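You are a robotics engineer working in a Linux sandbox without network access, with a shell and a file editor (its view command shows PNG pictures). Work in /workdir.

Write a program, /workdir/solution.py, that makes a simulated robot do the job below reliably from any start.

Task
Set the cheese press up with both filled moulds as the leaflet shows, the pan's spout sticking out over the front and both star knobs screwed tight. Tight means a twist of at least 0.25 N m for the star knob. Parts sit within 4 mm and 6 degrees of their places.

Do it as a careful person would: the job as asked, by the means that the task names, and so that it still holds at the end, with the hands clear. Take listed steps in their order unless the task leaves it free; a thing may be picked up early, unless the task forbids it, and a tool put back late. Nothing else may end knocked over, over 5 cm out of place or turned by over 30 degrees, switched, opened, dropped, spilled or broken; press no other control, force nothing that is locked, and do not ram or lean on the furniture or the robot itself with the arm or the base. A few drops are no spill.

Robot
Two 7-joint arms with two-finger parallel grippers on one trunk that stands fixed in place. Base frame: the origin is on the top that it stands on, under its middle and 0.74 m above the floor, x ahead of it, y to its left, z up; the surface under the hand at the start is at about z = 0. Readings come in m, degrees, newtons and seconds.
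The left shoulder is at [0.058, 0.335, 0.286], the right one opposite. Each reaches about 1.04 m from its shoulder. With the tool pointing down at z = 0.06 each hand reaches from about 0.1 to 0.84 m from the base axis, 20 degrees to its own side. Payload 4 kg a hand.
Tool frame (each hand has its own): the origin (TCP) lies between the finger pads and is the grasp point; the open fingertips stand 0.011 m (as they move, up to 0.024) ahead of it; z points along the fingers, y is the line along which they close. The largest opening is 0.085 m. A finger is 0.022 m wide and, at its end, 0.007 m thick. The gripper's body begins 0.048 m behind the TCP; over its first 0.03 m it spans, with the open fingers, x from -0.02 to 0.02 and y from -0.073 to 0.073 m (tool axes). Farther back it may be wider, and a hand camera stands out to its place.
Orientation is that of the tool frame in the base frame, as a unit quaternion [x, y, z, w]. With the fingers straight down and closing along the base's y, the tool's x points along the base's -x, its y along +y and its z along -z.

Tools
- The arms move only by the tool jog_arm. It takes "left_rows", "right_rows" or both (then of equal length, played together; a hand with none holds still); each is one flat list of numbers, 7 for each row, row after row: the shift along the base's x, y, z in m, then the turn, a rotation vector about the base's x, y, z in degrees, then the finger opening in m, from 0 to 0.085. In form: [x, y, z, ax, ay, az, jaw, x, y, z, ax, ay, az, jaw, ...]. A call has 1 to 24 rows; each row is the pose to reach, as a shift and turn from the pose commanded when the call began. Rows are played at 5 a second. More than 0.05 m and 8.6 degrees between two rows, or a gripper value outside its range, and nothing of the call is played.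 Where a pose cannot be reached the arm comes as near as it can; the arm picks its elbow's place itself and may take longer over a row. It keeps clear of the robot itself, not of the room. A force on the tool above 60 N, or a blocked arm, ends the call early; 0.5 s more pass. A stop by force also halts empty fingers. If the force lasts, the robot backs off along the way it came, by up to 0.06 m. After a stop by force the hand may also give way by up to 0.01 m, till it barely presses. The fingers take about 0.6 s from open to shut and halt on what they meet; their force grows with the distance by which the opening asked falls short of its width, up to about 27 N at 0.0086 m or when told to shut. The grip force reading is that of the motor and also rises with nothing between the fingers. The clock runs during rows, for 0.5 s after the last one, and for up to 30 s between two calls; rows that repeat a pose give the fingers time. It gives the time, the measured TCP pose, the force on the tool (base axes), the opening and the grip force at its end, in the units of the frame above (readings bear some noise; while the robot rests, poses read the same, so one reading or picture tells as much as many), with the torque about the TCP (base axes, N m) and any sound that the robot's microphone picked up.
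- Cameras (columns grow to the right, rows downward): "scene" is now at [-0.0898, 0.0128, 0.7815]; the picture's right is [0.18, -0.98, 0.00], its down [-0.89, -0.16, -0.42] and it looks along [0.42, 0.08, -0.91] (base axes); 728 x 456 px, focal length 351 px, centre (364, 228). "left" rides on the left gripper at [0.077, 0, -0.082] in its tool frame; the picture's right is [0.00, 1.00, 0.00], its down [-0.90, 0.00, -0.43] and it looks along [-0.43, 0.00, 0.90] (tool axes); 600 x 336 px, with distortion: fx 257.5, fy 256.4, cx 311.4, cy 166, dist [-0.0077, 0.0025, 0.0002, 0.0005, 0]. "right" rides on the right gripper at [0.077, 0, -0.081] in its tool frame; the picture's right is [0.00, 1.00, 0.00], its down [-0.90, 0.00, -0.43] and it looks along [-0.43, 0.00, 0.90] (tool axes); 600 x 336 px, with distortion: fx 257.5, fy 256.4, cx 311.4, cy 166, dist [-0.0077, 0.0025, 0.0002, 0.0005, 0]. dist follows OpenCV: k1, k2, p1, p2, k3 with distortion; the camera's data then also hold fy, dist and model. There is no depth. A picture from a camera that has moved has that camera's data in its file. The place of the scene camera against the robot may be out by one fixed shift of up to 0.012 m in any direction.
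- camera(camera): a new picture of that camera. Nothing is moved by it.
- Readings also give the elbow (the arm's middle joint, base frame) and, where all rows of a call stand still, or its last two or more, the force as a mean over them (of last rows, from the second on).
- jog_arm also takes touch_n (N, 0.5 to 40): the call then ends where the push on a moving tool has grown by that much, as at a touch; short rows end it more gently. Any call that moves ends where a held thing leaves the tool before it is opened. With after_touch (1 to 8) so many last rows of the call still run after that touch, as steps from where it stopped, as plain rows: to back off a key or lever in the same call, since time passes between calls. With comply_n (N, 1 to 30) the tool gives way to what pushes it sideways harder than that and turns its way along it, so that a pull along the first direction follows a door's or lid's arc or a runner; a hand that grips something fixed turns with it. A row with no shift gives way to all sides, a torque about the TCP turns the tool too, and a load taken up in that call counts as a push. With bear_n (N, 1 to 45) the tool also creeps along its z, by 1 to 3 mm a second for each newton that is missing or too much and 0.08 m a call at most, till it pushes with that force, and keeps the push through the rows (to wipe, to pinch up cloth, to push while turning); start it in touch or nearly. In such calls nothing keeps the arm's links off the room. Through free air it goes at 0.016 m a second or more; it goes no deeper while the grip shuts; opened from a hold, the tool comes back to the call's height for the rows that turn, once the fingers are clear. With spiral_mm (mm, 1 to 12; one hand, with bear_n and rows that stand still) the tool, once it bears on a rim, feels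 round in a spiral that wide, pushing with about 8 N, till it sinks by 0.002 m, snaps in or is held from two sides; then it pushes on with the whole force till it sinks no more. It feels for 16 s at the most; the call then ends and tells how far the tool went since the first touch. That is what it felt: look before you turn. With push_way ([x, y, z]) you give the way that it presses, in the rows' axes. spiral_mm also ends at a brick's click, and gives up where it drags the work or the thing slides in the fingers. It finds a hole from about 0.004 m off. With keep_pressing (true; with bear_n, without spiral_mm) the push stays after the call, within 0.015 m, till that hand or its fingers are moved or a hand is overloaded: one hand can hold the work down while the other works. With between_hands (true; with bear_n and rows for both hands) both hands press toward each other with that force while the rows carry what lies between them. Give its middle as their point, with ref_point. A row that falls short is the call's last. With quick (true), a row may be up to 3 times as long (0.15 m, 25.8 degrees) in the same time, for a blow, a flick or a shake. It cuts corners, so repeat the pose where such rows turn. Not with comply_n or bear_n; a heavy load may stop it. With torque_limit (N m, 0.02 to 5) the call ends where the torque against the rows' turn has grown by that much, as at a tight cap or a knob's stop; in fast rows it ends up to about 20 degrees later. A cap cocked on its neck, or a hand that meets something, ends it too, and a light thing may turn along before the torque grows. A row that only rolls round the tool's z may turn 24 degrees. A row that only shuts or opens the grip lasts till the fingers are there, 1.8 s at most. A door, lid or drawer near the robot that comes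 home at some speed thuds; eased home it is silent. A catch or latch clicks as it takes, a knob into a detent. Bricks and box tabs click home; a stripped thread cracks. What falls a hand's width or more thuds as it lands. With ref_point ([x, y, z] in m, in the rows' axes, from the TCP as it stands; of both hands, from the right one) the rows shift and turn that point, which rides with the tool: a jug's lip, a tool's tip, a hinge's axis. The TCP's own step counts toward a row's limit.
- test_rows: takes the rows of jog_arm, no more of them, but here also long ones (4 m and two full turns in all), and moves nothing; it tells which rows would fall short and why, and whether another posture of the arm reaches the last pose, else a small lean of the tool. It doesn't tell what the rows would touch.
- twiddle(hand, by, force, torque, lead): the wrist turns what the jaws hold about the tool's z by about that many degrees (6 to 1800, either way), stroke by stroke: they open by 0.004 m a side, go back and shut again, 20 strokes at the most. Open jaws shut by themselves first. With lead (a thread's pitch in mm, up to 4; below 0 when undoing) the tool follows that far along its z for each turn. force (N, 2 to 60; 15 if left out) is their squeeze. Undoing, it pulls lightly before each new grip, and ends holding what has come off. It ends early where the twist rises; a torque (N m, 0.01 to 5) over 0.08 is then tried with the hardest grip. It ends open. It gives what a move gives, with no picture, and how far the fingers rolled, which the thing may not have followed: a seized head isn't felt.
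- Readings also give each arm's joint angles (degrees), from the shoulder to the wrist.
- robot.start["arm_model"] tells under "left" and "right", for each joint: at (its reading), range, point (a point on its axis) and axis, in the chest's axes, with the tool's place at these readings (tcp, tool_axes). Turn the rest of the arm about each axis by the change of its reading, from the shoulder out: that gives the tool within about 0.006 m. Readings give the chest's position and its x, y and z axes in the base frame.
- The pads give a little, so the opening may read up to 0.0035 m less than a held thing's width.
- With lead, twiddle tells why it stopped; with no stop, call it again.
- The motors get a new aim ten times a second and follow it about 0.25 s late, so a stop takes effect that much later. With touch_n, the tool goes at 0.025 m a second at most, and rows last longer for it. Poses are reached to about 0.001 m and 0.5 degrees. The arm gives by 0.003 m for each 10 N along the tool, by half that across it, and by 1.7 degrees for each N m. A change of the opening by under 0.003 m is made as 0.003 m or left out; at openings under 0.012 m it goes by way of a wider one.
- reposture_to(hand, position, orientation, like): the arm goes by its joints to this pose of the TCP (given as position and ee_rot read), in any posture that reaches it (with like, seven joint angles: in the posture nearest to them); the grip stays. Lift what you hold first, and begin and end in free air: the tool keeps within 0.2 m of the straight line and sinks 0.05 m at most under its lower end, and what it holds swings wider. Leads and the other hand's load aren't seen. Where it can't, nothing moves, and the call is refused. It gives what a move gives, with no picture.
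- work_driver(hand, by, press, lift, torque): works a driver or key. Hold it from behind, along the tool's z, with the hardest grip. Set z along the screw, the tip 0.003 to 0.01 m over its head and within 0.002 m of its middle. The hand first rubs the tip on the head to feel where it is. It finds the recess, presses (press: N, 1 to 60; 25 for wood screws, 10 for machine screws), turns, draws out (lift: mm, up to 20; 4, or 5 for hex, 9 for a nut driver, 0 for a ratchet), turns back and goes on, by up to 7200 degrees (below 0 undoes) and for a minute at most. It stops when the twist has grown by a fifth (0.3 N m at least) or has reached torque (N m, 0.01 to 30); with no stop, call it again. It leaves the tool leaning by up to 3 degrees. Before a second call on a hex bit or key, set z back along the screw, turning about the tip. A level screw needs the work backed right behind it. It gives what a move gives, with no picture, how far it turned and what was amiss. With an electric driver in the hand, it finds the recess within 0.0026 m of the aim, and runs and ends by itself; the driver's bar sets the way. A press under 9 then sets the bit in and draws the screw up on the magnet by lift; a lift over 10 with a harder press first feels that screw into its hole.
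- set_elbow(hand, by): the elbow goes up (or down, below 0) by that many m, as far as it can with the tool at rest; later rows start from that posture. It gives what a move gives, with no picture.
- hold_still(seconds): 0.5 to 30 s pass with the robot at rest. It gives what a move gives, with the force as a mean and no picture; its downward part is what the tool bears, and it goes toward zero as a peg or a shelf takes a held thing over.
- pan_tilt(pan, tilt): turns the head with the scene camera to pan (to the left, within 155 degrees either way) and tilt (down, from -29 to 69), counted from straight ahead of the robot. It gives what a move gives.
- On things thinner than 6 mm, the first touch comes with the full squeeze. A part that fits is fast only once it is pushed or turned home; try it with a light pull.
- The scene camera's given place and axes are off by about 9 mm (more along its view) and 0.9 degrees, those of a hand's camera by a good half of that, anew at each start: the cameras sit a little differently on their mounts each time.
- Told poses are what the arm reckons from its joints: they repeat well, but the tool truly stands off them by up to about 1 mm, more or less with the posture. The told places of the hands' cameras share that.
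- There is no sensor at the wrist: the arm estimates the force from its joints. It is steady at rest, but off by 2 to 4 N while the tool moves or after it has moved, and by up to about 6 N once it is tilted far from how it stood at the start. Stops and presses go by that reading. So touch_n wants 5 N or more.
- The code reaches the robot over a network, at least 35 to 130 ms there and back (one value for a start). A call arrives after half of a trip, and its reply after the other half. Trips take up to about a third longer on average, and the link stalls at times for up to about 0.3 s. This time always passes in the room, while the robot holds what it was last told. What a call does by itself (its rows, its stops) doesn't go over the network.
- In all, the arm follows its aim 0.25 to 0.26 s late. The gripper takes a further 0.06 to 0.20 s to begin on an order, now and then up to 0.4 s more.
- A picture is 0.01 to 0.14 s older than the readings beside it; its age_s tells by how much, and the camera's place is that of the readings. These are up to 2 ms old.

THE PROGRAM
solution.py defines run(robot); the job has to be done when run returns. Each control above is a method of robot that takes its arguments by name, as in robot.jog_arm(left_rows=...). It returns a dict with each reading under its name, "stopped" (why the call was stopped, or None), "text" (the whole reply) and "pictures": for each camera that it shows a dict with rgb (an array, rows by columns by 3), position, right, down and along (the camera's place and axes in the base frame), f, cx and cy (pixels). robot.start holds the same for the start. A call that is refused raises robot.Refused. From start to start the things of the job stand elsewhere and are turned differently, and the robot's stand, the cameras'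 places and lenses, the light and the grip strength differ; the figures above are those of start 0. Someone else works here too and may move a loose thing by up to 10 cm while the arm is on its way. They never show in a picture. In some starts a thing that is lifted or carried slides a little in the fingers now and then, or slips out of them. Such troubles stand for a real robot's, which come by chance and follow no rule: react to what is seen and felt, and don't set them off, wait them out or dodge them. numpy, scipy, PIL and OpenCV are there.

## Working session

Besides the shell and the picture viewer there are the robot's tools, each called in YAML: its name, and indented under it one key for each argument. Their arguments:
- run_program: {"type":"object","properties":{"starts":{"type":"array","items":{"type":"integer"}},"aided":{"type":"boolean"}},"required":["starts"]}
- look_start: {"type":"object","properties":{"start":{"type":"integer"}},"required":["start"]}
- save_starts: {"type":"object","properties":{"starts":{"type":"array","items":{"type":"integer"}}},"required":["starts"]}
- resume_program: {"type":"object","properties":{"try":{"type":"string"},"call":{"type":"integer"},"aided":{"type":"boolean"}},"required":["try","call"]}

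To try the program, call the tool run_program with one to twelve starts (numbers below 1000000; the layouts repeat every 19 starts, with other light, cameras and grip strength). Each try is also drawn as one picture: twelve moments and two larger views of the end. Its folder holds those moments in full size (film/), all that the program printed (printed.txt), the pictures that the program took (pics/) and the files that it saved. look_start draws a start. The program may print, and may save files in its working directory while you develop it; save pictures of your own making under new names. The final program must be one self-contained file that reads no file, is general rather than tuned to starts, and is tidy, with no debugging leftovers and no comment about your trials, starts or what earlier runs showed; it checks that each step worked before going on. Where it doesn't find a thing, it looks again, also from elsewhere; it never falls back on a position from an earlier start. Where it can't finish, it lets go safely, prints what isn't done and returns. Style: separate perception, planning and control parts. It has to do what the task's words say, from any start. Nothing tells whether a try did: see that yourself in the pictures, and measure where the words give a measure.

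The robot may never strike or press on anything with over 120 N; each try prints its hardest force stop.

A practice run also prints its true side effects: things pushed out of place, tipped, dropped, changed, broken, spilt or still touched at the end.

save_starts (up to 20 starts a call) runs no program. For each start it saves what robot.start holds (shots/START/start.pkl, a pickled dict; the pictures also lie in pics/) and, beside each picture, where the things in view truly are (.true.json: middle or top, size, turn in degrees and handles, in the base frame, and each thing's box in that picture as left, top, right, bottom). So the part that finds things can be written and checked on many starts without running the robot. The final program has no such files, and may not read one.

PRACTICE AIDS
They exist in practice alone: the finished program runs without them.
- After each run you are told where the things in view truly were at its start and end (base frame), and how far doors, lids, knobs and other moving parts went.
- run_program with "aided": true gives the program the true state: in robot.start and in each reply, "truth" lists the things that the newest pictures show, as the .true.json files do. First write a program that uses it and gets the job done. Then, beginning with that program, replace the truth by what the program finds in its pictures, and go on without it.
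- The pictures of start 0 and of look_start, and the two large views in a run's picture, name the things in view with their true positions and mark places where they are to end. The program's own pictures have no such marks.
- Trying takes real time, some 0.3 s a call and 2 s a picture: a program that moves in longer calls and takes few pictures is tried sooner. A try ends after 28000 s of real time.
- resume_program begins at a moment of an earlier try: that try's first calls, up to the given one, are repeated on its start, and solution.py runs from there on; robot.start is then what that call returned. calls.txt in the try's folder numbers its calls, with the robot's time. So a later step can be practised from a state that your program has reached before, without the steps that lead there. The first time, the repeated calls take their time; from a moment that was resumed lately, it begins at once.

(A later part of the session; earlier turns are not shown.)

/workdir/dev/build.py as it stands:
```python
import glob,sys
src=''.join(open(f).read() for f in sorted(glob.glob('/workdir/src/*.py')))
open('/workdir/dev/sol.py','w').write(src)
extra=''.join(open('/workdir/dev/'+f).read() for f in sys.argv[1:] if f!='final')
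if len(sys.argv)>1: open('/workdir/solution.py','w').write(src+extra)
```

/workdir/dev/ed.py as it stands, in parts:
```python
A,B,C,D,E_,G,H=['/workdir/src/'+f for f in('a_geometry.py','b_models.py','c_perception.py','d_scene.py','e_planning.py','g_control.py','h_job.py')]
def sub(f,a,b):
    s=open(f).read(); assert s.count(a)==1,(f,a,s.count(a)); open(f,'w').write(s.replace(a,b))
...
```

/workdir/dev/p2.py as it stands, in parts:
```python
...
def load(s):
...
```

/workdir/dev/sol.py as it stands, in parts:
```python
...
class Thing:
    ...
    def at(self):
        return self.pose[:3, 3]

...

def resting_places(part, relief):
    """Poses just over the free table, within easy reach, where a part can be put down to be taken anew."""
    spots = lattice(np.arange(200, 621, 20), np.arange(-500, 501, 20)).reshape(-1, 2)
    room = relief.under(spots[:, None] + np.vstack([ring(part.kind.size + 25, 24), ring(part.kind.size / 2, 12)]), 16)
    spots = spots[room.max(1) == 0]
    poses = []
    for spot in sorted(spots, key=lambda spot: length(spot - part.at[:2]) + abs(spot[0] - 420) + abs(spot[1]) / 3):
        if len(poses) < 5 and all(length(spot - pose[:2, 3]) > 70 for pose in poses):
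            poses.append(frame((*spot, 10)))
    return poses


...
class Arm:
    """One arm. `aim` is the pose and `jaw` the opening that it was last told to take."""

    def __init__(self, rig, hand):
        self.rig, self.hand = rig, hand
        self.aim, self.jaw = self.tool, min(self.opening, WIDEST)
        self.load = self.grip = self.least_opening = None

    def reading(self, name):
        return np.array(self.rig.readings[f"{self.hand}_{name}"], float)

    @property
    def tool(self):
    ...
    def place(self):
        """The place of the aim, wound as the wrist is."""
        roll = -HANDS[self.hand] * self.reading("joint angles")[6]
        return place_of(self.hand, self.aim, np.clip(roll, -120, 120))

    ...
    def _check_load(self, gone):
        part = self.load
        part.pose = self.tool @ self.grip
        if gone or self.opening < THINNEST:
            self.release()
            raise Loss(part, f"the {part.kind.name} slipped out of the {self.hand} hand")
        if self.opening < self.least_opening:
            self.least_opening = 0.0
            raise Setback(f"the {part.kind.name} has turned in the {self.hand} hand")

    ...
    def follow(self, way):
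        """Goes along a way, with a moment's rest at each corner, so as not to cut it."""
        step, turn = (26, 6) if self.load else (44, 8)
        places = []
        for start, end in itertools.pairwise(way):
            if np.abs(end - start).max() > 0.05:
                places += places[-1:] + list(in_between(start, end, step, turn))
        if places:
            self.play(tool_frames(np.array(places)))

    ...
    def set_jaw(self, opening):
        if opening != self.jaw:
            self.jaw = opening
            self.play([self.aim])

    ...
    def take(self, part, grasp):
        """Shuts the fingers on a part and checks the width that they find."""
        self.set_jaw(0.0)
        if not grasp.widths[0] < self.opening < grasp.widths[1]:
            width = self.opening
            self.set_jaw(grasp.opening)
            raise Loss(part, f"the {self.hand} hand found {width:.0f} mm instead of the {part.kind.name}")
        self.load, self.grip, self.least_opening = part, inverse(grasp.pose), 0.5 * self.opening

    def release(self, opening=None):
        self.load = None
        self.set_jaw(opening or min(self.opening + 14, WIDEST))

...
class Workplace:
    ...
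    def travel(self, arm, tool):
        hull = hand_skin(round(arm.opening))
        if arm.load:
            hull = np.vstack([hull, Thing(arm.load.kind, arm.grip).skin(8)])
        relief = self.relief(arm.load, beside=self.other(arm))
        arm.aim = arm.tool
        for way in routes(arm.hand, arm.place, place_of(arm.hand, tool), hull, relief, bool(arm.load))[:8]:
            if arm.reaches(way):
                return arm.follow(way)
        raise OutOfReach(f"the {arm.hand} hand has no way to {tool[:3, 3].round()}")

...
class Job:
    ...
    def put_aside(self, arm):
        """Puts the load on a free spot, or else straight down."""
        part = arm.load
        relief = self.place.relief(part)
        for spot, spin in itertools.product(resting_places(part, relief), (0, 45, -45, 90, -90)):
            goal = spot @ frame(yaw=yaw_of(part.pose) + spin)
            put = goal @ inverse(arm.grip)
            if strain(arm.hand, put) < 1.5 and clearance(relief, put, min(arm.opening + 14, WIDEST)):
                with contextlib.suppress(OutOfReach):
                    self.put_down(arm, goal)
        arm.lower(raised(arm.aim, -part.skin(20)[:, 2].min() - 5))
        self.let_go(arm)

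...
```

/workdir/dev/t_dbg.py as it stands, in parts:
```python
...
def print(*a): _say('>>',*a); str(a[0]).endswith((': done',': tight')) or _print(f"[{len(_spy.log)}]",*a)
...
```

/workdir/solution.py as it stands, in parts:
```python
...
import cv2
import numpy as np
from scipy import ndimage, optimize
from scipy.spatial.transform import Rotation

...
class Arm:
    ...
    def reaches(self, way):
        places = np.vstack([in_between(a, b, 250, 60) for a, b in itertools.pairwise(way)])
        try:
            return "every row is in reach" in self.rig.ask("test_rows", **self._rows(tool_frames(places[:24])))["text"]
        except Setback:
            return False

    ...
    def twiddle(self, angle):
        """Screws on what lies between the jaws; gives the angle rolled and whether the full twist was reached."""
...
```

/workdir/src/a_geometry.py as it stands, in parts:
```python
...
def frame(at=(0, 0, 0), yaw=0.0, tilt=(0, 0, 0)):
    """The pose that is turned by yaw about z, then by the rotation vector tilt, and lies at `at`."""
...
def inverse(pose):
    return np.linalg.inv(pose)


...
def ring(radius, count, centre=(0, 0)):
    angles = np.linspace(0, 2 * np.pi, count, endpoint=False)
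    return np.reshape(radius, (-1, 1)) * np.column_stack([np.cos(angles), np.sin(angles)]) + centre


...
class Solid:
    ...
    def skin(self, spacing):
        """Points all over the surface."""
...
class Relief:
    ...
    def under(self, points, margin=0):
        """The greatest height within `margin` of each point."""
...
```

```bash
cd /workdir/dev; python - <<'E'
import pickle,glob,numpy as np
from scipy.spatial.transform import Rotation as R
for run in ('016_start4','016_start10'):
  L=pickle.load(open(f'../runs/{run}/log.pkl','rb')); on=False
  print(run)
  for i,(n,k,r) in enumerate(L):
    if n=='twiddle': on=True; h=k['hand']
    if on and isinstance(r,dict) and r.get('truth') and n in('hold_still','twiddle'):
        t=r['truth']; t=t['things'] if isinstance(t,dict) else t
        x=R.from_quat(r[h+'_ee_rot']).as_matrix()[:,0]
        p=r[h+'_position']
        if p[2]<0.2: print(i,n[:4],r.get('fingers rolled',''),f"{np.degrees(np.arctan2(x[1],x[0])):.0f}",r[h+'_gripper_width'],r[h+'_moment'][2],[x.get('yaw') for x in t if 'knob' in x['name'] and abs(x['centre'][1]-p[1])<0.02],end=' | ')
  print()
E
```

```text
016_start4
265 twid 720.0 -61 0.068 0.07 [120.0] | 270 twid 720.0 -61 0.068 0.01 [120.0] | 275 twid 468.0 49 0.0685 0.21 [-14.0] | 279 twid 0.0 50 0.0696 0.17 [-17.0] | 289 hold  50 0.0696 0.01 [-17.0] | 291 hold  50 0.0472 0.14 [-17.0] | 293 hold  51 0.0468 0.43 [-17.0] | 295 hold  52 0.0468 0.16 [-17.0] | 297 hold  53 0.0463 -0.05 [-17.0] | 299 hold  54 0.0461 -0.21 [-17.0] | 301 hold  55 0.0461 -0.01 [-17.0] | 303 hold  55 0.0461 -0.41 [-17.0] | 305 hold  56 0.0461 -0.19 [-16.0] | 307 hold  59 0.0461 -0.49 [-15.0] | 309 hold  61 0.0461 -0.42 [-12.0] | 311 hold  64 0.0461 -0.04 [-9.0] | 313 hold  68 0.0461 -0.32 [-6.0] | 315 hold  71 0.0461 0.25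 [-2.0] | 317 hold  76 0.0461 0.06 [2.0] | 319 hold  79 0.0461 -0.02 [6.0] | 321 hold  89 0.0461 -0.04 [16.0] | 323 hold  80 0.0461 0.2 [7.0] | 325 hold  72 0.0461 0.38 [-1.0] | 327 hold  66 0.0461 0.58 [-6.0] | 329 hold  63 0.0461 0.1 [-10.0] | 331 hold  59 0.0461 0.75 [-13.0] | 333 hold  55 0.0463 0.32 [-15.0] | 335 hold  51 0.0468 0.32 [-17.0] | 337 hold  48 0.0472 0.33 [-17.0] | 339 hold  45 0.0476 0.66 [-18.0] | 341 hold  42 0.048 0.16 [-18.0] | 343 hold  38 0.0484 0.6 [-18.0] | 351 hold  53 0.0596 -0.01 [-19.0] | 356 hold  53 0.0596 0.06 [-19.0] | 358 hold  53 0.0596 0.07 [-19.0] | 383 twid 720.0 -37 0.068 0.05 [-109.0] | 388 twid 720.0 -37 0.068 0.08 [-109.0] | 393 twid 483.0 14 0.068 0.13 [121.0] | 398 twid 1.0 8 0.068 0.03 [115.0] | 408 hold  8 0.068 0.12 [115.0] | 410 hold  8 0.0461 0.41 [115.0] | 412 hold  8 0.0461 -0.14 [115.0] | 414 hold  9 0.0461 -0.14 [116.0] | 416 hold  10 0.0463 0.06 [116.0] | 418 hold  11 0.0463 -0.4 [117.0] | 420 hold  12 0.0463 -0.57 [118.0] | 422 hold  13 0.0463 -0.56 [119.0] | 424 hold  15 0.0463 -0.27 [121.0] | 426 hold  17 0.0463 -0.12 [123.0] | 428 hold  19 0.0463 -0.21 [125.0] | 430 hold  23 0.0463 -0.07 [129.0] | 432 hold  26 0.0463 0.21 [132.0] | 434 hold  29 0.0463 0.01 [136.0] | 436 hold  33 0.0463 0.03 [140.0] | 438 hold  37 0.0463 0.02 [144.0] | 440 hold  48 0.0461 0.01 [154.0] | 442 hold  38 0.0461 0.18 [145.0] | 444 hold  30 0.0461 0.33 [136.0] | 446 hold  24 0.0461 0.41 [131.0] | 448 hold  20 0.0461 -0.11 [127.0] | 450 hold  16 0.0461 0.59 [124.0] | 452 hold  12 0.0461 0.71 [121.0] | 454 hold  8 0.0461 0.64 [118.0] | 456 hold  6 0.0463 0.69 [116.0] | 458 hold  3 0.0468 0.64 [115.0] | 460 hold  -0 0.0476 0.61 [115.0] | 462 hold  -3 0.0476 0.57 [115.0] | 
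016_start10
282 twid 720.0 -82 0.068 -0.19 [134.0] | 285 twid 720.0 -82 0.068 -0.18 [135.0] | 287 twid 506.0 2 0.0684 -0.04 [3.0] | 292 twid 1.0 1 0.068 0.1 [1.0] | 300 hold  1 0.068 0.05 [1.0] | 302 hold  1 0.046 0.28 [1.0] | 304 hold  2 0.046 -0.41 [2.0] | 306 hold  3 0.046 -0.35 [2.0] | 308 hold  4 0.0464 -0.11 [2.0] | 310 hold  5 0.0464 0.03 [3.0] | 312 hold  6 0.0464 0.03 [4.0] | 314 hold  7 0.0464 -0.48 [5.0] | 316 hold  9 0.0464 -0.44 [7.0] | 318 hold  11 0.0464 0.05 [9.0] | 320 hold  13 0.0464 -0.31 [11.0] | 322 hold  16 0.0464 0.02 [15.0] | 324 hold  19 0.0464 0.01 [18.0] | 326 hold  23 0.0464 -0.06 [22.0] | 328 hold  27 0.0464 -0.07 [25.0] | 330 hold  31 0.0464 -0.03 [30.0] | 332 hold  41 0.0464 -0.11 [40.0] | 334 hold  31 0.0464 -0.01 [30.0] | 336 hold  24 0.0464 0.06 [22.0] | 338 hold  18 0.046 0.14 [17.0] | 340 hold  14 0.046 0.16 [13.0] | 342 hold  10 0.046 -0.22 [10.0] | 344 hold  6 0.046 -0.1 [7.0] | 346 hold  2 0.0464 0.23 [4.0] | 348 hold  -1 0.0468 0.26 [3.0] | 350 hold  -4 0.0472 0.04 [3.0] | 352 hold  -7 0.0476 0.02 [2.0] | 354 hold  -10 0.048 0.39 [2.0] | 363 hold  93 0.0595 0.06 [-87.0] | 368 hold  93 0.0595 -0.11 [-87.0] | 370 hold  93 0.0595 -0.11 [-87.0] | 438 twid 720.0 -47 0.068 0.04 [133.0] | 443 twid 720.0 -47 0.068 0.0 [133.0] | 448 twid 480.0 3 0.068 0.06 [3.0] | 453 twid 1.0 0 0.068 0.0 [0.0] | 463 hold  -0 0.068 0.11 [0.0] | 465 hold  -0 0.046 0.28 [0.0] | 467 hold  0 0.046 -0.07 [0.0] | 469 hold  1 0.046 -0.36 [1.0] | 471 hold  2 0.046 -0.36 [1.0] | 473 hold  3 0.0464 -0.37 [2.0] | 475 hold  4 0.0464 -0.33 [2.0] | 477 hold  5 0.0464 -0.04 [3.0] | 479 hold  7 0.0464 -0.28 [5.0] | 481 hold  9 0.0464 -0.41 [7.0] | 483 hold  11 0.0464 -0.22 [9.0] | 485 hold  14 0.0464 0.12 [12.0] | 487 hold  18 0.0464 0.07 [16.0] | 489 hold  22 0.0464 -0.1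 [20.0] | 491 hold  26 0.0464 -0.02 [24.0] | 493 hold  30 0.0464 -0.06 [27.0] | 495 hold  40 0.0464 -0.01 [38.0] | 497 hold  30 0.0464 -0.05 [28.0] | 499 hold  22 0.0464 0.05 [20.0] | 501 hold  16 0.046 0.04 [15.0] | 503 hold  12 0.046 0.38 [12.0] | 505 hold  8 0.046 0.25 [8.0] | 507 hold  5 0.046 0.28 [5.0] | 509 hold  0 0.0464 0.69 [3.0] | 511 hold  -2 0.0468 0.41 [2.0] | 513 hold  -5 0.0472 0.22 [1.0] | 515 hold  -8 0.0476 0.48 [1.0] | 517 hold  -11 0.048 0.31 [1.0] | 
```

```bash
cd /workdir/dev; sed -n 612,620p ../runs/028_start125/calls.txt; cat > mk_replay.py <<'E'
import pickle,sys
run,a,b=sys.argv[1],int(sys.argv[2]),int(sys.argv[3])
L=pickle.load(open(f'../runs/{run}/log.pkl','rb'))
calls=[(i,n,k) for i,(n,k,r) in enumerate(L) if a<i<=b and n not in('test_rows','camera')]
open('/workdir/solution.py','w').write('''import numpy as np
from scipy.spatial.transform import Rotation as R
CALLS='''+repr(calls)+'''
def show(tag,r,h):
    t=r.get('truth') or []; t=t['things'] if isinstance(t,dict) else t
    x=R.from_quat(r[h+'_ee_rot']).as_matrix()[:,0]
    print(tag,h[0],r.get('fingers rolled',''),bool(r['stopped']),f"{np.degrees(np.arctan2(x[1],x[0])):.0f}",[(x['centre'][1],x.get('yaw')) for x in t if 'knob' in x['name']])
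def run(robot):
    for i,n,k in CALLS:
        if n=='twiddle': show(f'{i} before',robot.camera(camera=k['hand'])|{'stopped':None}|dict(robot.hold_still(seconds=0.5)),k['hand'])
        r=getattr(robot,n)(**k)
        if n=='twiddle': show(f'{i} twiddle {k["by"]} {k["torque"]}',r,k['hand'])
''')
E
python mk_replay.py 028_start125 615 690; head -c 600 ../solution.py
```

```text
612 974.5 s reposture_to
613 974.9 s test_rows
614 978.6 s jog_arm
615 980.1 s jog_arm
616 982.7 s jog_arm
617 1040.1 s twiddle
618 1040.9 s jog_arm
619 1041.6 s jog_arm
620 1047.2 s twiddle
import numpy as np
from scipy.spatial.transform import Rotation as R
CALLS=[(616, 'jog_arm', {'right_rows': [0.0, 0.0, -0.004990000000000009, -1.071001154050222e-21, -1.071001154050222e-21, 0.0, 0.085, 0.0, 0.0, -0.00997999999999999, -9.52001025900889e-22, -9.52001025900889e-22, 0.0, 0.085, 0.0, 0.0, -0.014969999999999999, -8.33000897751556e-22, -8.33000897751556e-22, 0.0, 0.085, 0.0, 0.0, -0.01996000000000001, -7.140007692491105e-22, -7.140007692491105e-22, 0.0, 0.085, 0.0, 0.0, -0.024950000000000017, -5.950006410997775e-22, -5.950006410997775e-22, 0.0, 0.085, 0.0, 0.0, -0.029939999999999998,
```

resume_program:
  try: "028_start125"
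  call: 615
  aided: true

```text
start 125: the program ran to its end; ended at 1279 s after 80 calls; force stops 0; side effects: none; picture: runs/029_start125/film.png
truly, at the start (base frame, m): whey pan middle [0.243, 0.39, 0.011], turned -85.0 degrees; draining grid middle [0.409, 0.361, 0.015], turned -100.0 degrees; filled cheese mould middle [0.275, -0.219, 0.031], turned -85.0 degrees; wooden follower middle [0.47, -0.274, 0.02], turned 3.0 degrees; thick washer middle [0.551, -0.184, 0.003], turned -158.0 degrees; filled cheese mould middle [0.187, -0.354, 0.031], turned -74.0 degrees; wooden follower middle [0.376, -0.334, 0.02], turned 91.0 degrees; thick washer middle [0.12, -0.138, 0.003], turned 15.0 degrees; press beam middle [0.551, 0.384, 0.011], turned 90.0 degrees; star knob middle [0.475, -0.036, 0.022], turned -91.0 degrees; star knob middle [0.514, -0.1, 0.022], turned -90.0 degrees; leaflet middle [0.69, -0.046, 0.133], turned -92.0 degrees
truly, at the end (base frame, m): whey pan middle [0.3, 0.049, 0.041], turned -90.0 degrees; draining grid middle [0.315, 0.05, 0.049], turned -90.0 degrees; filled cheese mould middle [0.316, 0.106, 0.071], turned -57.0 degrees; wooden follower middle [0.315, 0.106, 0.098], turned 51.0 degrees; thick washer middle [0.315, 0.19, 0.144], turned -115.0 degrees; filled cheese mould middle [0.316, -0.005, 0.071], turned -47.0 degrees; wooden follower middle [0.315, -0.005, 0.098], turned 135.0 degrees; press beam middle [0.316, 0.049, 0.13], turned 90.0 degrees; star knob middle [0.315, -0.092, 0.16], turned 2.0 degrees; star knob middle [0.315, 0.188, 0.16], turned -11.0 degrees
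617 before r  False 45 [(-0.09, -106.0), (0.19, -104.0)]
617 twiddle 720 0.46 r 610.0 True 28 [(-0.092, 4.0), (0.19, -104.0)]
620 before r  False 28 [(-0.092, 4.0), (0.19, -104.0)]
620 twiddle 30 0.46 r 1.0 True 28 [(-0.092, 4.0), (0.19, -104.0)]
624 before r  False 28 [(-0.092, 4.0), (0.19, -104.0)]
624 twiddle 720 0.46 r 0.0 True 28 [(-0.092, 4.0), (0.19, -104.0)]
628 before r  False 28 [(-0.092, 4.0), (0.19, -104.0)]
628 twiddle 30 0.46 r 1.0 True 28 [(-0.092, 4.0), (0.19, -104.0)]
632 before r  False 28 [(-0.092, 4.0), (0.19, -104.0)]
632 twiddle 720 0.46 r 0.0 True 28 [(-0.092, 4.0), (0.19, -104.0)]
634 before r  False 28 [(-0.092, 4.0), (0.19, -104.0)]
634 twiddle 30 0.46 r 0.0 True 27 [(-0.092, 4.0), (0.19, -104.0)]
654 before l  False -30 [(-0.092, 4.0), (0.19, -104.0)]
654 twiddle 720 0.46 l 611.0 True -116 [(-0.092, 4.0), (0.188, -9.0)]
657 before l  False -116 [(-0.092, 4.0), (0.188, -9.0)]
657 twiddle 30 0.46 l 1.0 True -118 [(-0.092, 4.0), (0.188, -10.0)]
677 before r  False 45 [(-0.092, 4.0), (0.188, -10.0)]
677 twiddle 40 0.3 r 1.0 True 38 [(-0.092, 2.0), (0.188, -10.0)]
687 before l  False -30 [(-0.092, 2.0), (0.188, -10.0)]
687 twiddle 40 0.3 l 1.0 True -46 [(-0.092, 2.0), (0.188, -11.0)]
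```

```bash
cd /workdir/runs; grep -h "twiddle\|knob" 028_start132/trace.txt | cut -c1-200; echo; grep -h "twiddle" 027_start117/trace.txt 026_start104/trace.txt | cut -c1-250
cd ../dev; python - <<'E'
s=open('/workdir/solution.py').read()
s=s[:s.index('def run(robot)')]+'''
def run(robot):
    for i,n,k in CALLS[:2]: r=getattr(robot,n)(**k)
    show('first',r,'right')
    for j in range(60):
        r=robot.twiddle(hand='right',by=30,lead=1.5,torque=0.46,force=25)
        if r['fingers rolled']>2 or not r['stopped'] or j%10==9: show(j,r,'right')
        if j%6==5: robot.jog_arm(right_rows=[0,0,0.1774-r['right_position'][2],0,0,7,0.068])
'''
open('/workdir/solution.py','w').write(s)
E
```

```text
[81]  find star knob (512.8,-46.6,8.0) y5.6 t0.0
[81]  find star knob (493.0,-133.6,8.0) y-19.3 t0.0
[466] plan star knob (493.1,-133.8,8.0) y-19.5 t0.0 right lean 0 to (314.7,-90.3,147.0) y-0.0 t0.0 open 60 cost 0.17 t 578.2
[477]  confirm star knob True (492.9,-132.8,8.0) y-19.6 t0.0 ['0.79/54'] 
[482]  confirm star knob True (493.0,-132.6,8.0) y-19.4 t0.0 ['0.72/54'] 
[515]   * twiddle ['fingers rolled: 720.0', 'strokes: 5'] [316.7 -89.2 185.1] [0.7, 0.4, 0.1]
[520]   * twiddle ['fingers rolled: 600.0', 'strokes: 4'] [313.4 -89.8 181.1] [0.8, 0.2, -0.5]
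[520] >> star knob: done
[521] plan star knob (513.0,-46.7,8.0) y5.5 t0.0 left lean 0 to (315.0,189.7,147.0) y30.0 t0.0 open 60 cost 0.2 t 759.8
[530]  confirm star knob True (513.1,-46.4,8.0) y5.2 t0.0 ['0.79/54'] 
[535]  confirm star knob True (513.5,-46.3,8.0) y5.2 t0.0 ['0.75/54'] 
[570]   * twiddle ['fingers rolled: 720.0', 'strokes: 6'] [314.2 190.1 184.4] [0.4, 0.7, -1.9]
[574]   * twiddle ['fingers rolled: 600.0', 'strokes: 5'] [314.5 188.1 180.8] [-0.4, 0.6, -1.3]
[574] >> star knob: done
[584]   * twiddle ['fingers rolled: 666.0', 'strokes: 6'] [315.7 -91.3 178.4] [1.6, -0.6, 1.1]
[588]   * twiddle ['fingers rolled: 10.0', 'strokes: 2', 'stopped: the twist at the wrist rose to the torque asked for'] [316.4 -89.2 177.7] [-0.8, -0.2, 0.7]
[592]   * twiddle ['fingers rolled: 0.0', 'strokes: 2', 'stopped: the twist at the wrist rose to the torque asked for'] [316.4 -89.  178.5] [1.8, -1.5, 1.4]
[602] >> star knob: tight
[612]   * twiddle ['fingers rolled: 610.0', 'strokes: 6', 'stopped: the twist at the wrist rose to the torque asked for'] [313.7 190.4 177.6] [0.4, 0.6, -1.0]
[616]   * twiddle ['fingers rolled: 1.0', 'strokes: 2', 'stopped: the twist at the wrist rose to the torque asked for'] [313.9 190.8 178.4] [0.3, 0.2, -0.5]
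[626] >> star knob: tight
[636]   * twiddle ['fingers rolled: 1.0', 'strokes: 2', 'stopped: the twist at the wrist rose to the torque asked for'] [314.2 -88.6 177.5] [-0.3, -0.2, 0.6]
[646]   * twiddle ['fingers rolled: 1.0', 'strokes: 2', 'stopped: the twist at the wrist rose to the torque asked for'] [313.  189.1 177. ] [0.2, 2.8, 0.5]

[673]   * twiddle ['fingers rolled: 60.0', 'strokes: 1', 'stopped: the grip shut on nothing'] [292.4 109.8 180.7] [0.7, 0.1, -1.3]
[691]   * twiddle ['fingers rolled: 720.0', 'strokes: 6'] [313.9 109.2 183.9] [0.2, -0.8, -0.5]
[696]   * twiddle ['fingers rolled: 720.0', 'strokes: 5'] [313.8 108.1 180.6] [-1.5, 0.0, -0.7]
[743]   * twiddle ['fingers rolled: 720.0', 'strokes: 5'] [313.1 390.  184.9] [0.0, -0.5, -1.1]
[747]   * twiddle ['fingers rolled: 600.0', 'strokes: 4'] [317.2 389.2 179.7] [-0.2, 1.0, 0.5]
[755]   * twiddle ['fingers rolled: 474.0', 'strokes: 5', 'stopped: the twist at the wrist rose to the torque asked for'] [315.  110.1 178.3] [-1.6, -0.2, -1.9]
[757]   * twiddle ['fingers rolled: 0.0', 'strokes: 2', 'stopped: the twist at the wrist rose to the torque asked for'] [314.  110.8 177.5] [-0.2, -1.4, -0.7]
[774]   * twiddle ['fingers rolled: 571.0', 'strokes: 5', 'stopped: the twist at the wrist rose to the torque asked for'] [315.6 388.3 177.7] [0.6, 0.5, 0.4]
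[778]   * twiddle ['fingers rolled: 1.0', 'strokes: 2', 'stopped: the twist at the wrist rose to the torque asked for'] [314.6 388.2 177.9] [-0.9, 0.9, 0.1]
[538]   * twiddle ['fingers rolled: 720.0', 'strokes: 5'] [264.5  61.1 184.4] [0.9, 1.9, 0.0]
[543]   * twiddle ['fingers rolled: 590.0', 'strokes: 7'] [264.1  58.9 180.9] [0.6, 1.2, -0.4]
[594]   * twiddle ['fingers rolled: 50.0', 'strokes: 1', 'stopped: the grip shut on nothing'] [235.3 320.2 183.1] [-1.2, 0.9, -0.5]
[603]   * twiddle ['fingers rolled: 720.0', 'strokes: 6'] [265.1 340.2 183. ] [-0.1, 0.6, -0.2]
[607]   * twiddle ['fingers rolled: 600.0', 'strokes: 5'] [265.3 339.8 180.8] [2.0, 1.6, -0.4]
[615]   * twiddle ['fingers rolled: 603.0', 'strokes: 6', 'stopped: the twist at the wrist rose to the torque asked for'] [264.2  61.3 177.6] [-1.1, 0.1, 0.0]
[619]   * twiddle ['fingers rolled: 1.0', 'strokes: 2', 'stopped: the twist at the wrist rose to the torque asked for'] [264.1  61.6 178.5] [1.4, 1.6, 0.7]
[636]   * twiddle ['fingers rolled: 651.0', 'strokes: 6', 'stopped: the twist at the wrist rose to the torque asked for'] [265.7 339.9 178.2] [-0.2, 1.5, -1.0]
[638]   * twiddle ['fingers rolled: 0.0', 'strokes: 2', 'stopped: the twist at the wrist rose to the torque asked for'] [266.7 339.9 177.9] [1.9, 1.3, 0.9]
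```

resume_program:
  try: "028_start125"
  call: 615
  aided: true

```text
start 125: the program ran to its end; ended at 1274 s after 72 calls; force stops 0; side effects: none; picture: runs/030_start125/film.png
truly, at the start (base frame, m): whey pan middle [0.243, 0.39, 0.011], turned -85.0 degrees; draining grid middle [0.409, 0.361, 0.015], turned -100.0 degrees; filled cheese mould middle [0.275, -0.219, 0.031], turned -85.0 degrees; wooden follower middle [0.47, -0.274, 0.02], turned 3.0 degrees; thick washer middle [0.551, -0.184, 0.003], turned -158.0 degrees; filled cheese mould middle [0.187, -0.354, 0.031], turned -74.0 degrees; wooden follower middle [0.376, -0.334, 0.02], turned 91.0 degrees; thick washer middle [0.12, -0.138, 0.003], turned 15.0 degrees; press beam middle [0.551, 0.384, 0.011], turned 90.0 degrees; star knob middle [0.475, -0.036, 0.022], turned -91.0 degrees; star knob middle [0.514, -0.1, 0.022], turned -90.0 degrees; leaflet middle [0.69, -0.046, 0.133], turned -92.0 degrees
truly, at the end (base frame, m): whey pan middle [0.3, 0.049, 0.041], turned -90.0 degrees; draining grid middle [0.315, 0.05, 0.049], turned -90.0 degrees; filled cheese mould middle [0.316, 0.106, 0.071], turned -57.0 degrees; wooden follower middle [0.315, 0.106, 0.098], turned 51.0 degrees; thick washer middle [0.315, 0.19, 0.144], turned -115.0 degrees; filled cheese mould middle [0.316, -0.005, 0.071], turned -47.0 degrees; wooden follower middle [0.315, -0.005, 0.098], turned 135.0 degrees; thick washer middle [0.316, -0.09, 0.144], turned 45.0 degrees; press beam middle [0.316, 0.049, 0.13], turned 90.0 degrees; star knob middle [0.315, -0.092, 0.16], turned -2.0 degrees; star knob middle [0.313, 0.19, 0.163], turned -104.0 degrees; leaflet middle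 [0.69, -0.046, 0.133], turned -92.0 degrees
first r 610.0 True -9 [(-0.092, 0.0), (0.19, -104.0)]
1 r 30.0 False -38 [(-0.092, -1.0), (0.19, -104.0)]
7 r 30.0 False -65 [(-0.092, -2.0), (0.19, -104.0)]
8 r 30.0 False -95 [(-0.092, -2.0), (0.19, -104.0)]
9 r 0.0 True -96 [(-0.092, -2.0), (0.19, -104.0)]
19 r 0.0 True -91 [(-0.092, -2.0), (0.19, -104.0)]
29 r 0.0 True -84 [(-0.092, -2.0), (0.19, -104.0)]
39 r 0.0 True -70 [(-0.092, -2.0), (0.19, -104.0)]
49 r 0.0 True -56 [(-0.092, -2.0), (0.19, -104.0)]
59 r 0.0 True -49 [(-0.092, -2.0), (0.19, -104.0)]
```

```bash
cd /workdir/dev; python - <<'E'
s=open('/workdir/solution.py').read()
s=s[:s.index('def run(robot)')]+'''
def yaw(r):
    t=r.get('truth') or []; t=t['things'] if isinstance(t,dict) else t
    return [x.get('yaw') for x in t if 'knob' in x['name'] and x['centre'][1]<0][0]
def run(robot):
    for i,n,k in CALLS[:2]: r=getattr(robot,n)(**k)
    show('first',r,'right')
    p=np.array(r['right_position'])
    r=robot.jog_arm(right_rows=[0.315-p[0],-0.0903-p[1],0.178-p[2],0,0,0,0.068])
    r=robot.jog_arm(right_rows=[0,0,0,0,0,0,0.0])
    def turn(a,step=3):
        n=int(min(24,max(2,abs(a)//step)))
        return robot.jog_arm(right_rows=[v for i in range(n) for v in (0,0,0,0,0,a*(i+1)/n,0.0)])
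    r=turn(70); print('loose',yaw(r),r['right_moment'],r['right_gripper_width'])
    for rep in range(2):
      for target in (50,40,34,30,26,22,18,15,12,9,6,3,0):
        r=turn(target-yaw(r)); m=[r['right_moment'][2]]+[robot.hold_still(seconds=0.5)['right_moment'][2]]
        y=yaw(r); w=r['right_gripper_width']
        r=turn(70-y)
        print(y,m,w,'back',r['right_moment'][2])
'''
open('/workdir/solution.py','w').write(s)
E
```

```text
(no output)
```

resume_program:
  try: "028_start125"
  call: 615
  aided: true

```text
start 125: the program ran to its end; ended at 1271 s after 83 calls; force stops 0; side effects: cp knob1 is still touched; picture: runs/031_start125/film.png
truly, at the start (base frame, m): whey pan middle [0.243, 0.39, 0.011], turned -85.0 degrees; draining grid middle [0.409, 0.361, 0.015], turned -100.0 degrees; filled cheese mould middle [0.275, -0.219, 0.031], turned -85.0 degrees; wooden follower middle [0.47, -0.274, 0.02], turned 3.0 degrees; thick washer middle [0.551, -0.184, 0.003], turned -158.0 degrees; filled cheese mould middle [0.187, -0.354, 0.031], turned -74.0 degrees; wooden follower middle [0.376, -0.334, 0.02], turned 91.0 degrees; thick washer middle [0.12, -0.138, 0.003], turned 15.0 degrees; press beam middle [0.551, 0.384, 0.011], turned 90.0 degrees; star knob middle [0.475, -0.036, 0.022], turned -91.0 degrees; star knob middle [0.514, -0.1, 0.022], turned -90.0 degrees; leaflet middle [0.69, -0.046, 0.133], turned -92.0 degrees
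truly, at the end (base frame, m): whey pan middle [0.3, 0.049, 0.041], turned -90.0 degrees; draining grid middle [0.315, 0.05, 0.049], turned -90.0 degrees; filled cheese mould middle [0.316, 0.106, 0.071], turned -57.0 degrees; wooden follower middle [0.315, 0.106, 0.098], turned 51.0 degrees; thick washer middle [0.315, 0.19, 0.144], turned -115.0 degrees; filled cheese mould middle [0.316, -0.005, 0.071], turned -47.0 degrees; wooden follower middle [0.315, -0.005, 0.098], turned 135.0 degrees; thick washer middle [0.316, -0.091, 0.144], turned 45.0 degrees; press beam middle [0.316, 0.049, 0.13], turned 90.0 degrees; star knob middle [0.317, -0.091, 0.161], turned 66.0 degrees; star knob middle [0.313, 0.19, 0.163], turned -104.0 degrees; leaflet middle [0.69, -0.046, 0.133], turned -92.0 degrees
first r 610.0 True -9 [(-0.092, 0.0), (0.19, -104.0)]
loose 58.0 [0.09, 0.02, -0.19] 0.0463
51.0 [-0.1, -0.16] 0.0463 back -0.12
41.0 [-0.17, -0.15] 0.0463 back -0.16
35.0 [0.06, 0.03] 0.0463 back -0.23
30.0 [0.05, 0.06] 0.0463 back -0.3
26.0 [0.15, 0.15] 0.0461 back 0.0
22.0 [0.03, 0.0] 0.0461 back -0.19
18.0 [0.31, 0.24] 0.0461 back -0.1
16.0 [0.24, 0.1] 0.0461 back -0.06
13.0 [0.07, -0.07] 0.0461 back 0.02
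11.0 [0.43, 0.44] 0.0461 back 0.0
8.0 [0.34, -0.09] 0.0461 back -0.12
6.0 [0.61, 0.23] 0.0461 back -0.15
4.0 [0.57, 0.07] 0.0463 back -0.05
50.0 [-0.08, -0.08] 0.0461 back -0.03
41.0 [0.02, 0.01] 0.0461 back -0.01
34.0 [0.09, 0.1] 0.0461 back -0.2
30.0 [-0.13, -0.13] 0.0461 back 0.01
26.0 [0.08, 0.07] 0.0461 back 0.04
22.0 [0.14, 0.1] 0.0461 back -0.17
19.0 [-0.02, 0.12] 0.0461 back 0.03
15.0 [0.19, 0.07] 0.0461 back 0.01
14.0 [0.31, -0.02] 0.0461 back -0.06
10.0 [0.26, -0.07] 0.0461 back -0.03
7.0 [0.57, 0.51] 0.0461 back -0.04
5.0 [0.33, 0.19] 0.0461 back 0.08
3.0 [0.83, 0.73] 0.0463 back -0.06
```

```bash
cd /workdir/dev; python - <<'E'
import pickle,glob,numpy as np
from scipy.spatial.transform import Rotation as R
np.set_printoptions(suppress=True,linewidth=200,precision=2)
mx=[]
for f in sorted(glob.glob('../runs/02[678]*/log.pkl')):
    L=pickle.load(open(f,'rb'))
    for i,(n,k,r) in enumerate(L):
        if isinstance(r,tuple): print(f.split('/')[2],i,n,r[1][:260])
        if n=='jog_arm':
            rows=np.array(k.get('left_rows') or k.get('right_rows')).reshape(-1,7); rv=np.vstack([np.zeros(3),rows[:,3:6]])
            d=np.linalg.norm(np.diff(rv,axis=0),axis=1).max()
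            Rr=R.from_rotvec(rv,degrees=True); t=np.degrees((Rr[1:]*Rr[:-1].inv()).magnitude()).max()
            mx.append((d,t,isinstance(r,tuple)))
mx=np.array(mx); print(mx[np.argsort(-mx[:,0])[:6]]); print(mx[np.argsort(-mx[:,1])[:6]])
E
```

```text
028_start131 169 jog_arm row 1 steps farther than a row can; nothing moved
[[9.95 7.99 0.  ]
 [9.94 7.99 0.  ]
 [9.93 7.98 0.  ]
 [9.16 7.88 0.  ]
 [9.14 7.78 0.  ]
 [9.13 7.78 0.  ]]
[[8.67 8.66 1.  ]
 [8.27 8.15 0.  ]
 [8.2  8.14 0.  ]
 [8.25 8.13 0.  ]
 [8.23 8.12 0.  ]
 [8.09 8.07 0.  ]]
```

```bash
cd /workdir/dev; cat ed.py | head -30; grep -n "class Relief" -A32 ../src/a_geometry.py; python - <<'E'
from ed import *
sub(G,"(26, 6) if self.load else (44, 8)","(26, 6) if self.load else (44, 7)")
sub(G,'''    """One arm. `aim` is the pose and `jaw` the opening that it was last told to take."""''','''    """One arm. `aim` is the pose and `jaw` the opening that it was last told to take.

    `grip` is the pose of its load in the tool frame. The load is `askew` once the opening has left `widths`.
    """''')
sub(G,"        self.load = self.grip = self.least_opening = None\n","        self.load = self.grip = self.widths = None\n        self.askew = False\n")
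sub(G,'''        if self.opening < self.least_opening:
            self.least_opening = 0.0
''','''        if not self.askew and not self.widths[0] < self.opening < self.widths[1]:
            self.askew = True
''')
sub(G,"        self.load, self.grip, self.least_opening = part, inverse(grasp.pose), 0.5 * self.opening\n","        self.load, self.grip, self.widths = part, inverse(grasp.pose), (0.5 * self.opening, self.opening + 1.3)\n")
sub(G,'''        self.load = None
        self.set_jaw(opening''','''        self.load, self.askew = None, False
        self.set_jaw(opening''')
sub(H,'''            hull = np.vstack([hull, Thing(arm.load.kind, arm.grip).skin(8)])
''','''            skin = Thing(arm.load.kind, arm.grip).skin(8)
            sags = (0, 0.65 * arm.load.kind.size) if arm.askew else (0,)
            hull = np.vstack([hull, *(skin + (0, 0, sag) for sag in sags)])
''')
sub(H,'''        """Puts the load on a free spot, or else straight down."""
        part = arm.load
        relief = self.place.relief(part)
        for spot, spin in itertools.product(resting_places(part, relief), (0, 45, -45, 90, -90)):
''','''        """Puts the load on a free spot, or else straight down. One that is askew is not carried if it need not be."""
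        part = arm.load
        relief = self.place.relief(part)
        spots = [] if arm.askew and is_level_under(part, relief) else resting_places(part, relief)
        for spot, spin in itertools.product(spots, (0, 45, -45, 90, -90)):
''')
sub(E_,'''def resting_places(part, relief):''','''def is_level_under(part, relief):
    """Whether a part would come down flat on the table or the press, and clear of all else, if it sank."""
    ground = relief.under(part.at[:2] + ring(0.4 * part.kind.size, 12)).min()
    return ground < 32 and relief.under(part.skin(10), 4).max() < ground + 7


def resting_places(part, relief):''')
E
python build.py t_dbg.py; awk 'length>120' ../src/*.py
```

```text
A,B,C,D,E_,G,H=['/workdir/src/'+f for f in('a_geometry.py','b_models.py','c_perception.py','d_scene.py','e_planning.py','g_control.py','h_job.py')]
def sub(f,a,b):
    s=open(f).read(); assert s.count(a)==1,(f,a,s.count(a)); open(f,'w').write(s.replace(a,b))
def between(f,a,b,new):
    s=open(f).read(); i=s.index(a); j=s.index(b,i+1) if b else len(s); open(f,'w').write(s[:i]+new+s[j:])
209:class Relief:
210-    """The height of whatever stands on the table, seen from above."""
211-
212-    CELL, CORNER, CELLS = 2.0, np.array([-200.0, -1000.0]), np.array([600, 1000])
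213-
214-    def __init__(self, solids):
215-        self.heights = np.zeros(self.CELLS, np.float32)
216-        self._widened = {}
217-        for solid in solids:
218-            extent = np.abs(solid.pose[:2, :3]) @ solid.half
219-            low, high = self._cells(solid.pose[:2, 3] - extent), self._cells(solid.pose[:2, 3] + extent) + 1
220-            xs, ys = (self.CORNER[i] + self.CELL * np.arange(low[i], high[i]) for i in (0, 1))
221-            enter, leave = solid.span(lattice(xs, ys, [2000.0])[:, :, 0], -UP)
222-            patch = self.heights[low[0] : high[0], low[1] : high[1]]
223-            np.maximum(patch, np.where(enter < leave, 2000 - enter, 0), out=patch, casting="unsafe")
224-
225-    def _cells(self, points):
226-        return np.clip(np.rint((points[..., :2] - self.CORNER) / self.CELL).astype(int), 0, self.CELLS - 1)
227-
228-    def under(self, points, margin=0):
229-        """The greatest height within `margin` of each point."""
230-        if margin not in self._widened:
231-            width = 2 * round(margin / self.CELL) + 1
232-            disc = cv2.getStructuringElement(cv2.MORPH_ELLIPSE, (width, width))
233-            self._widened[margin] = cv2.dilate(self.heights, disc)
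234-        cells = self._cells(points)
235-        return self._widened[margin][cells[..., 0], cells[..., 1]]
236-
237-
```

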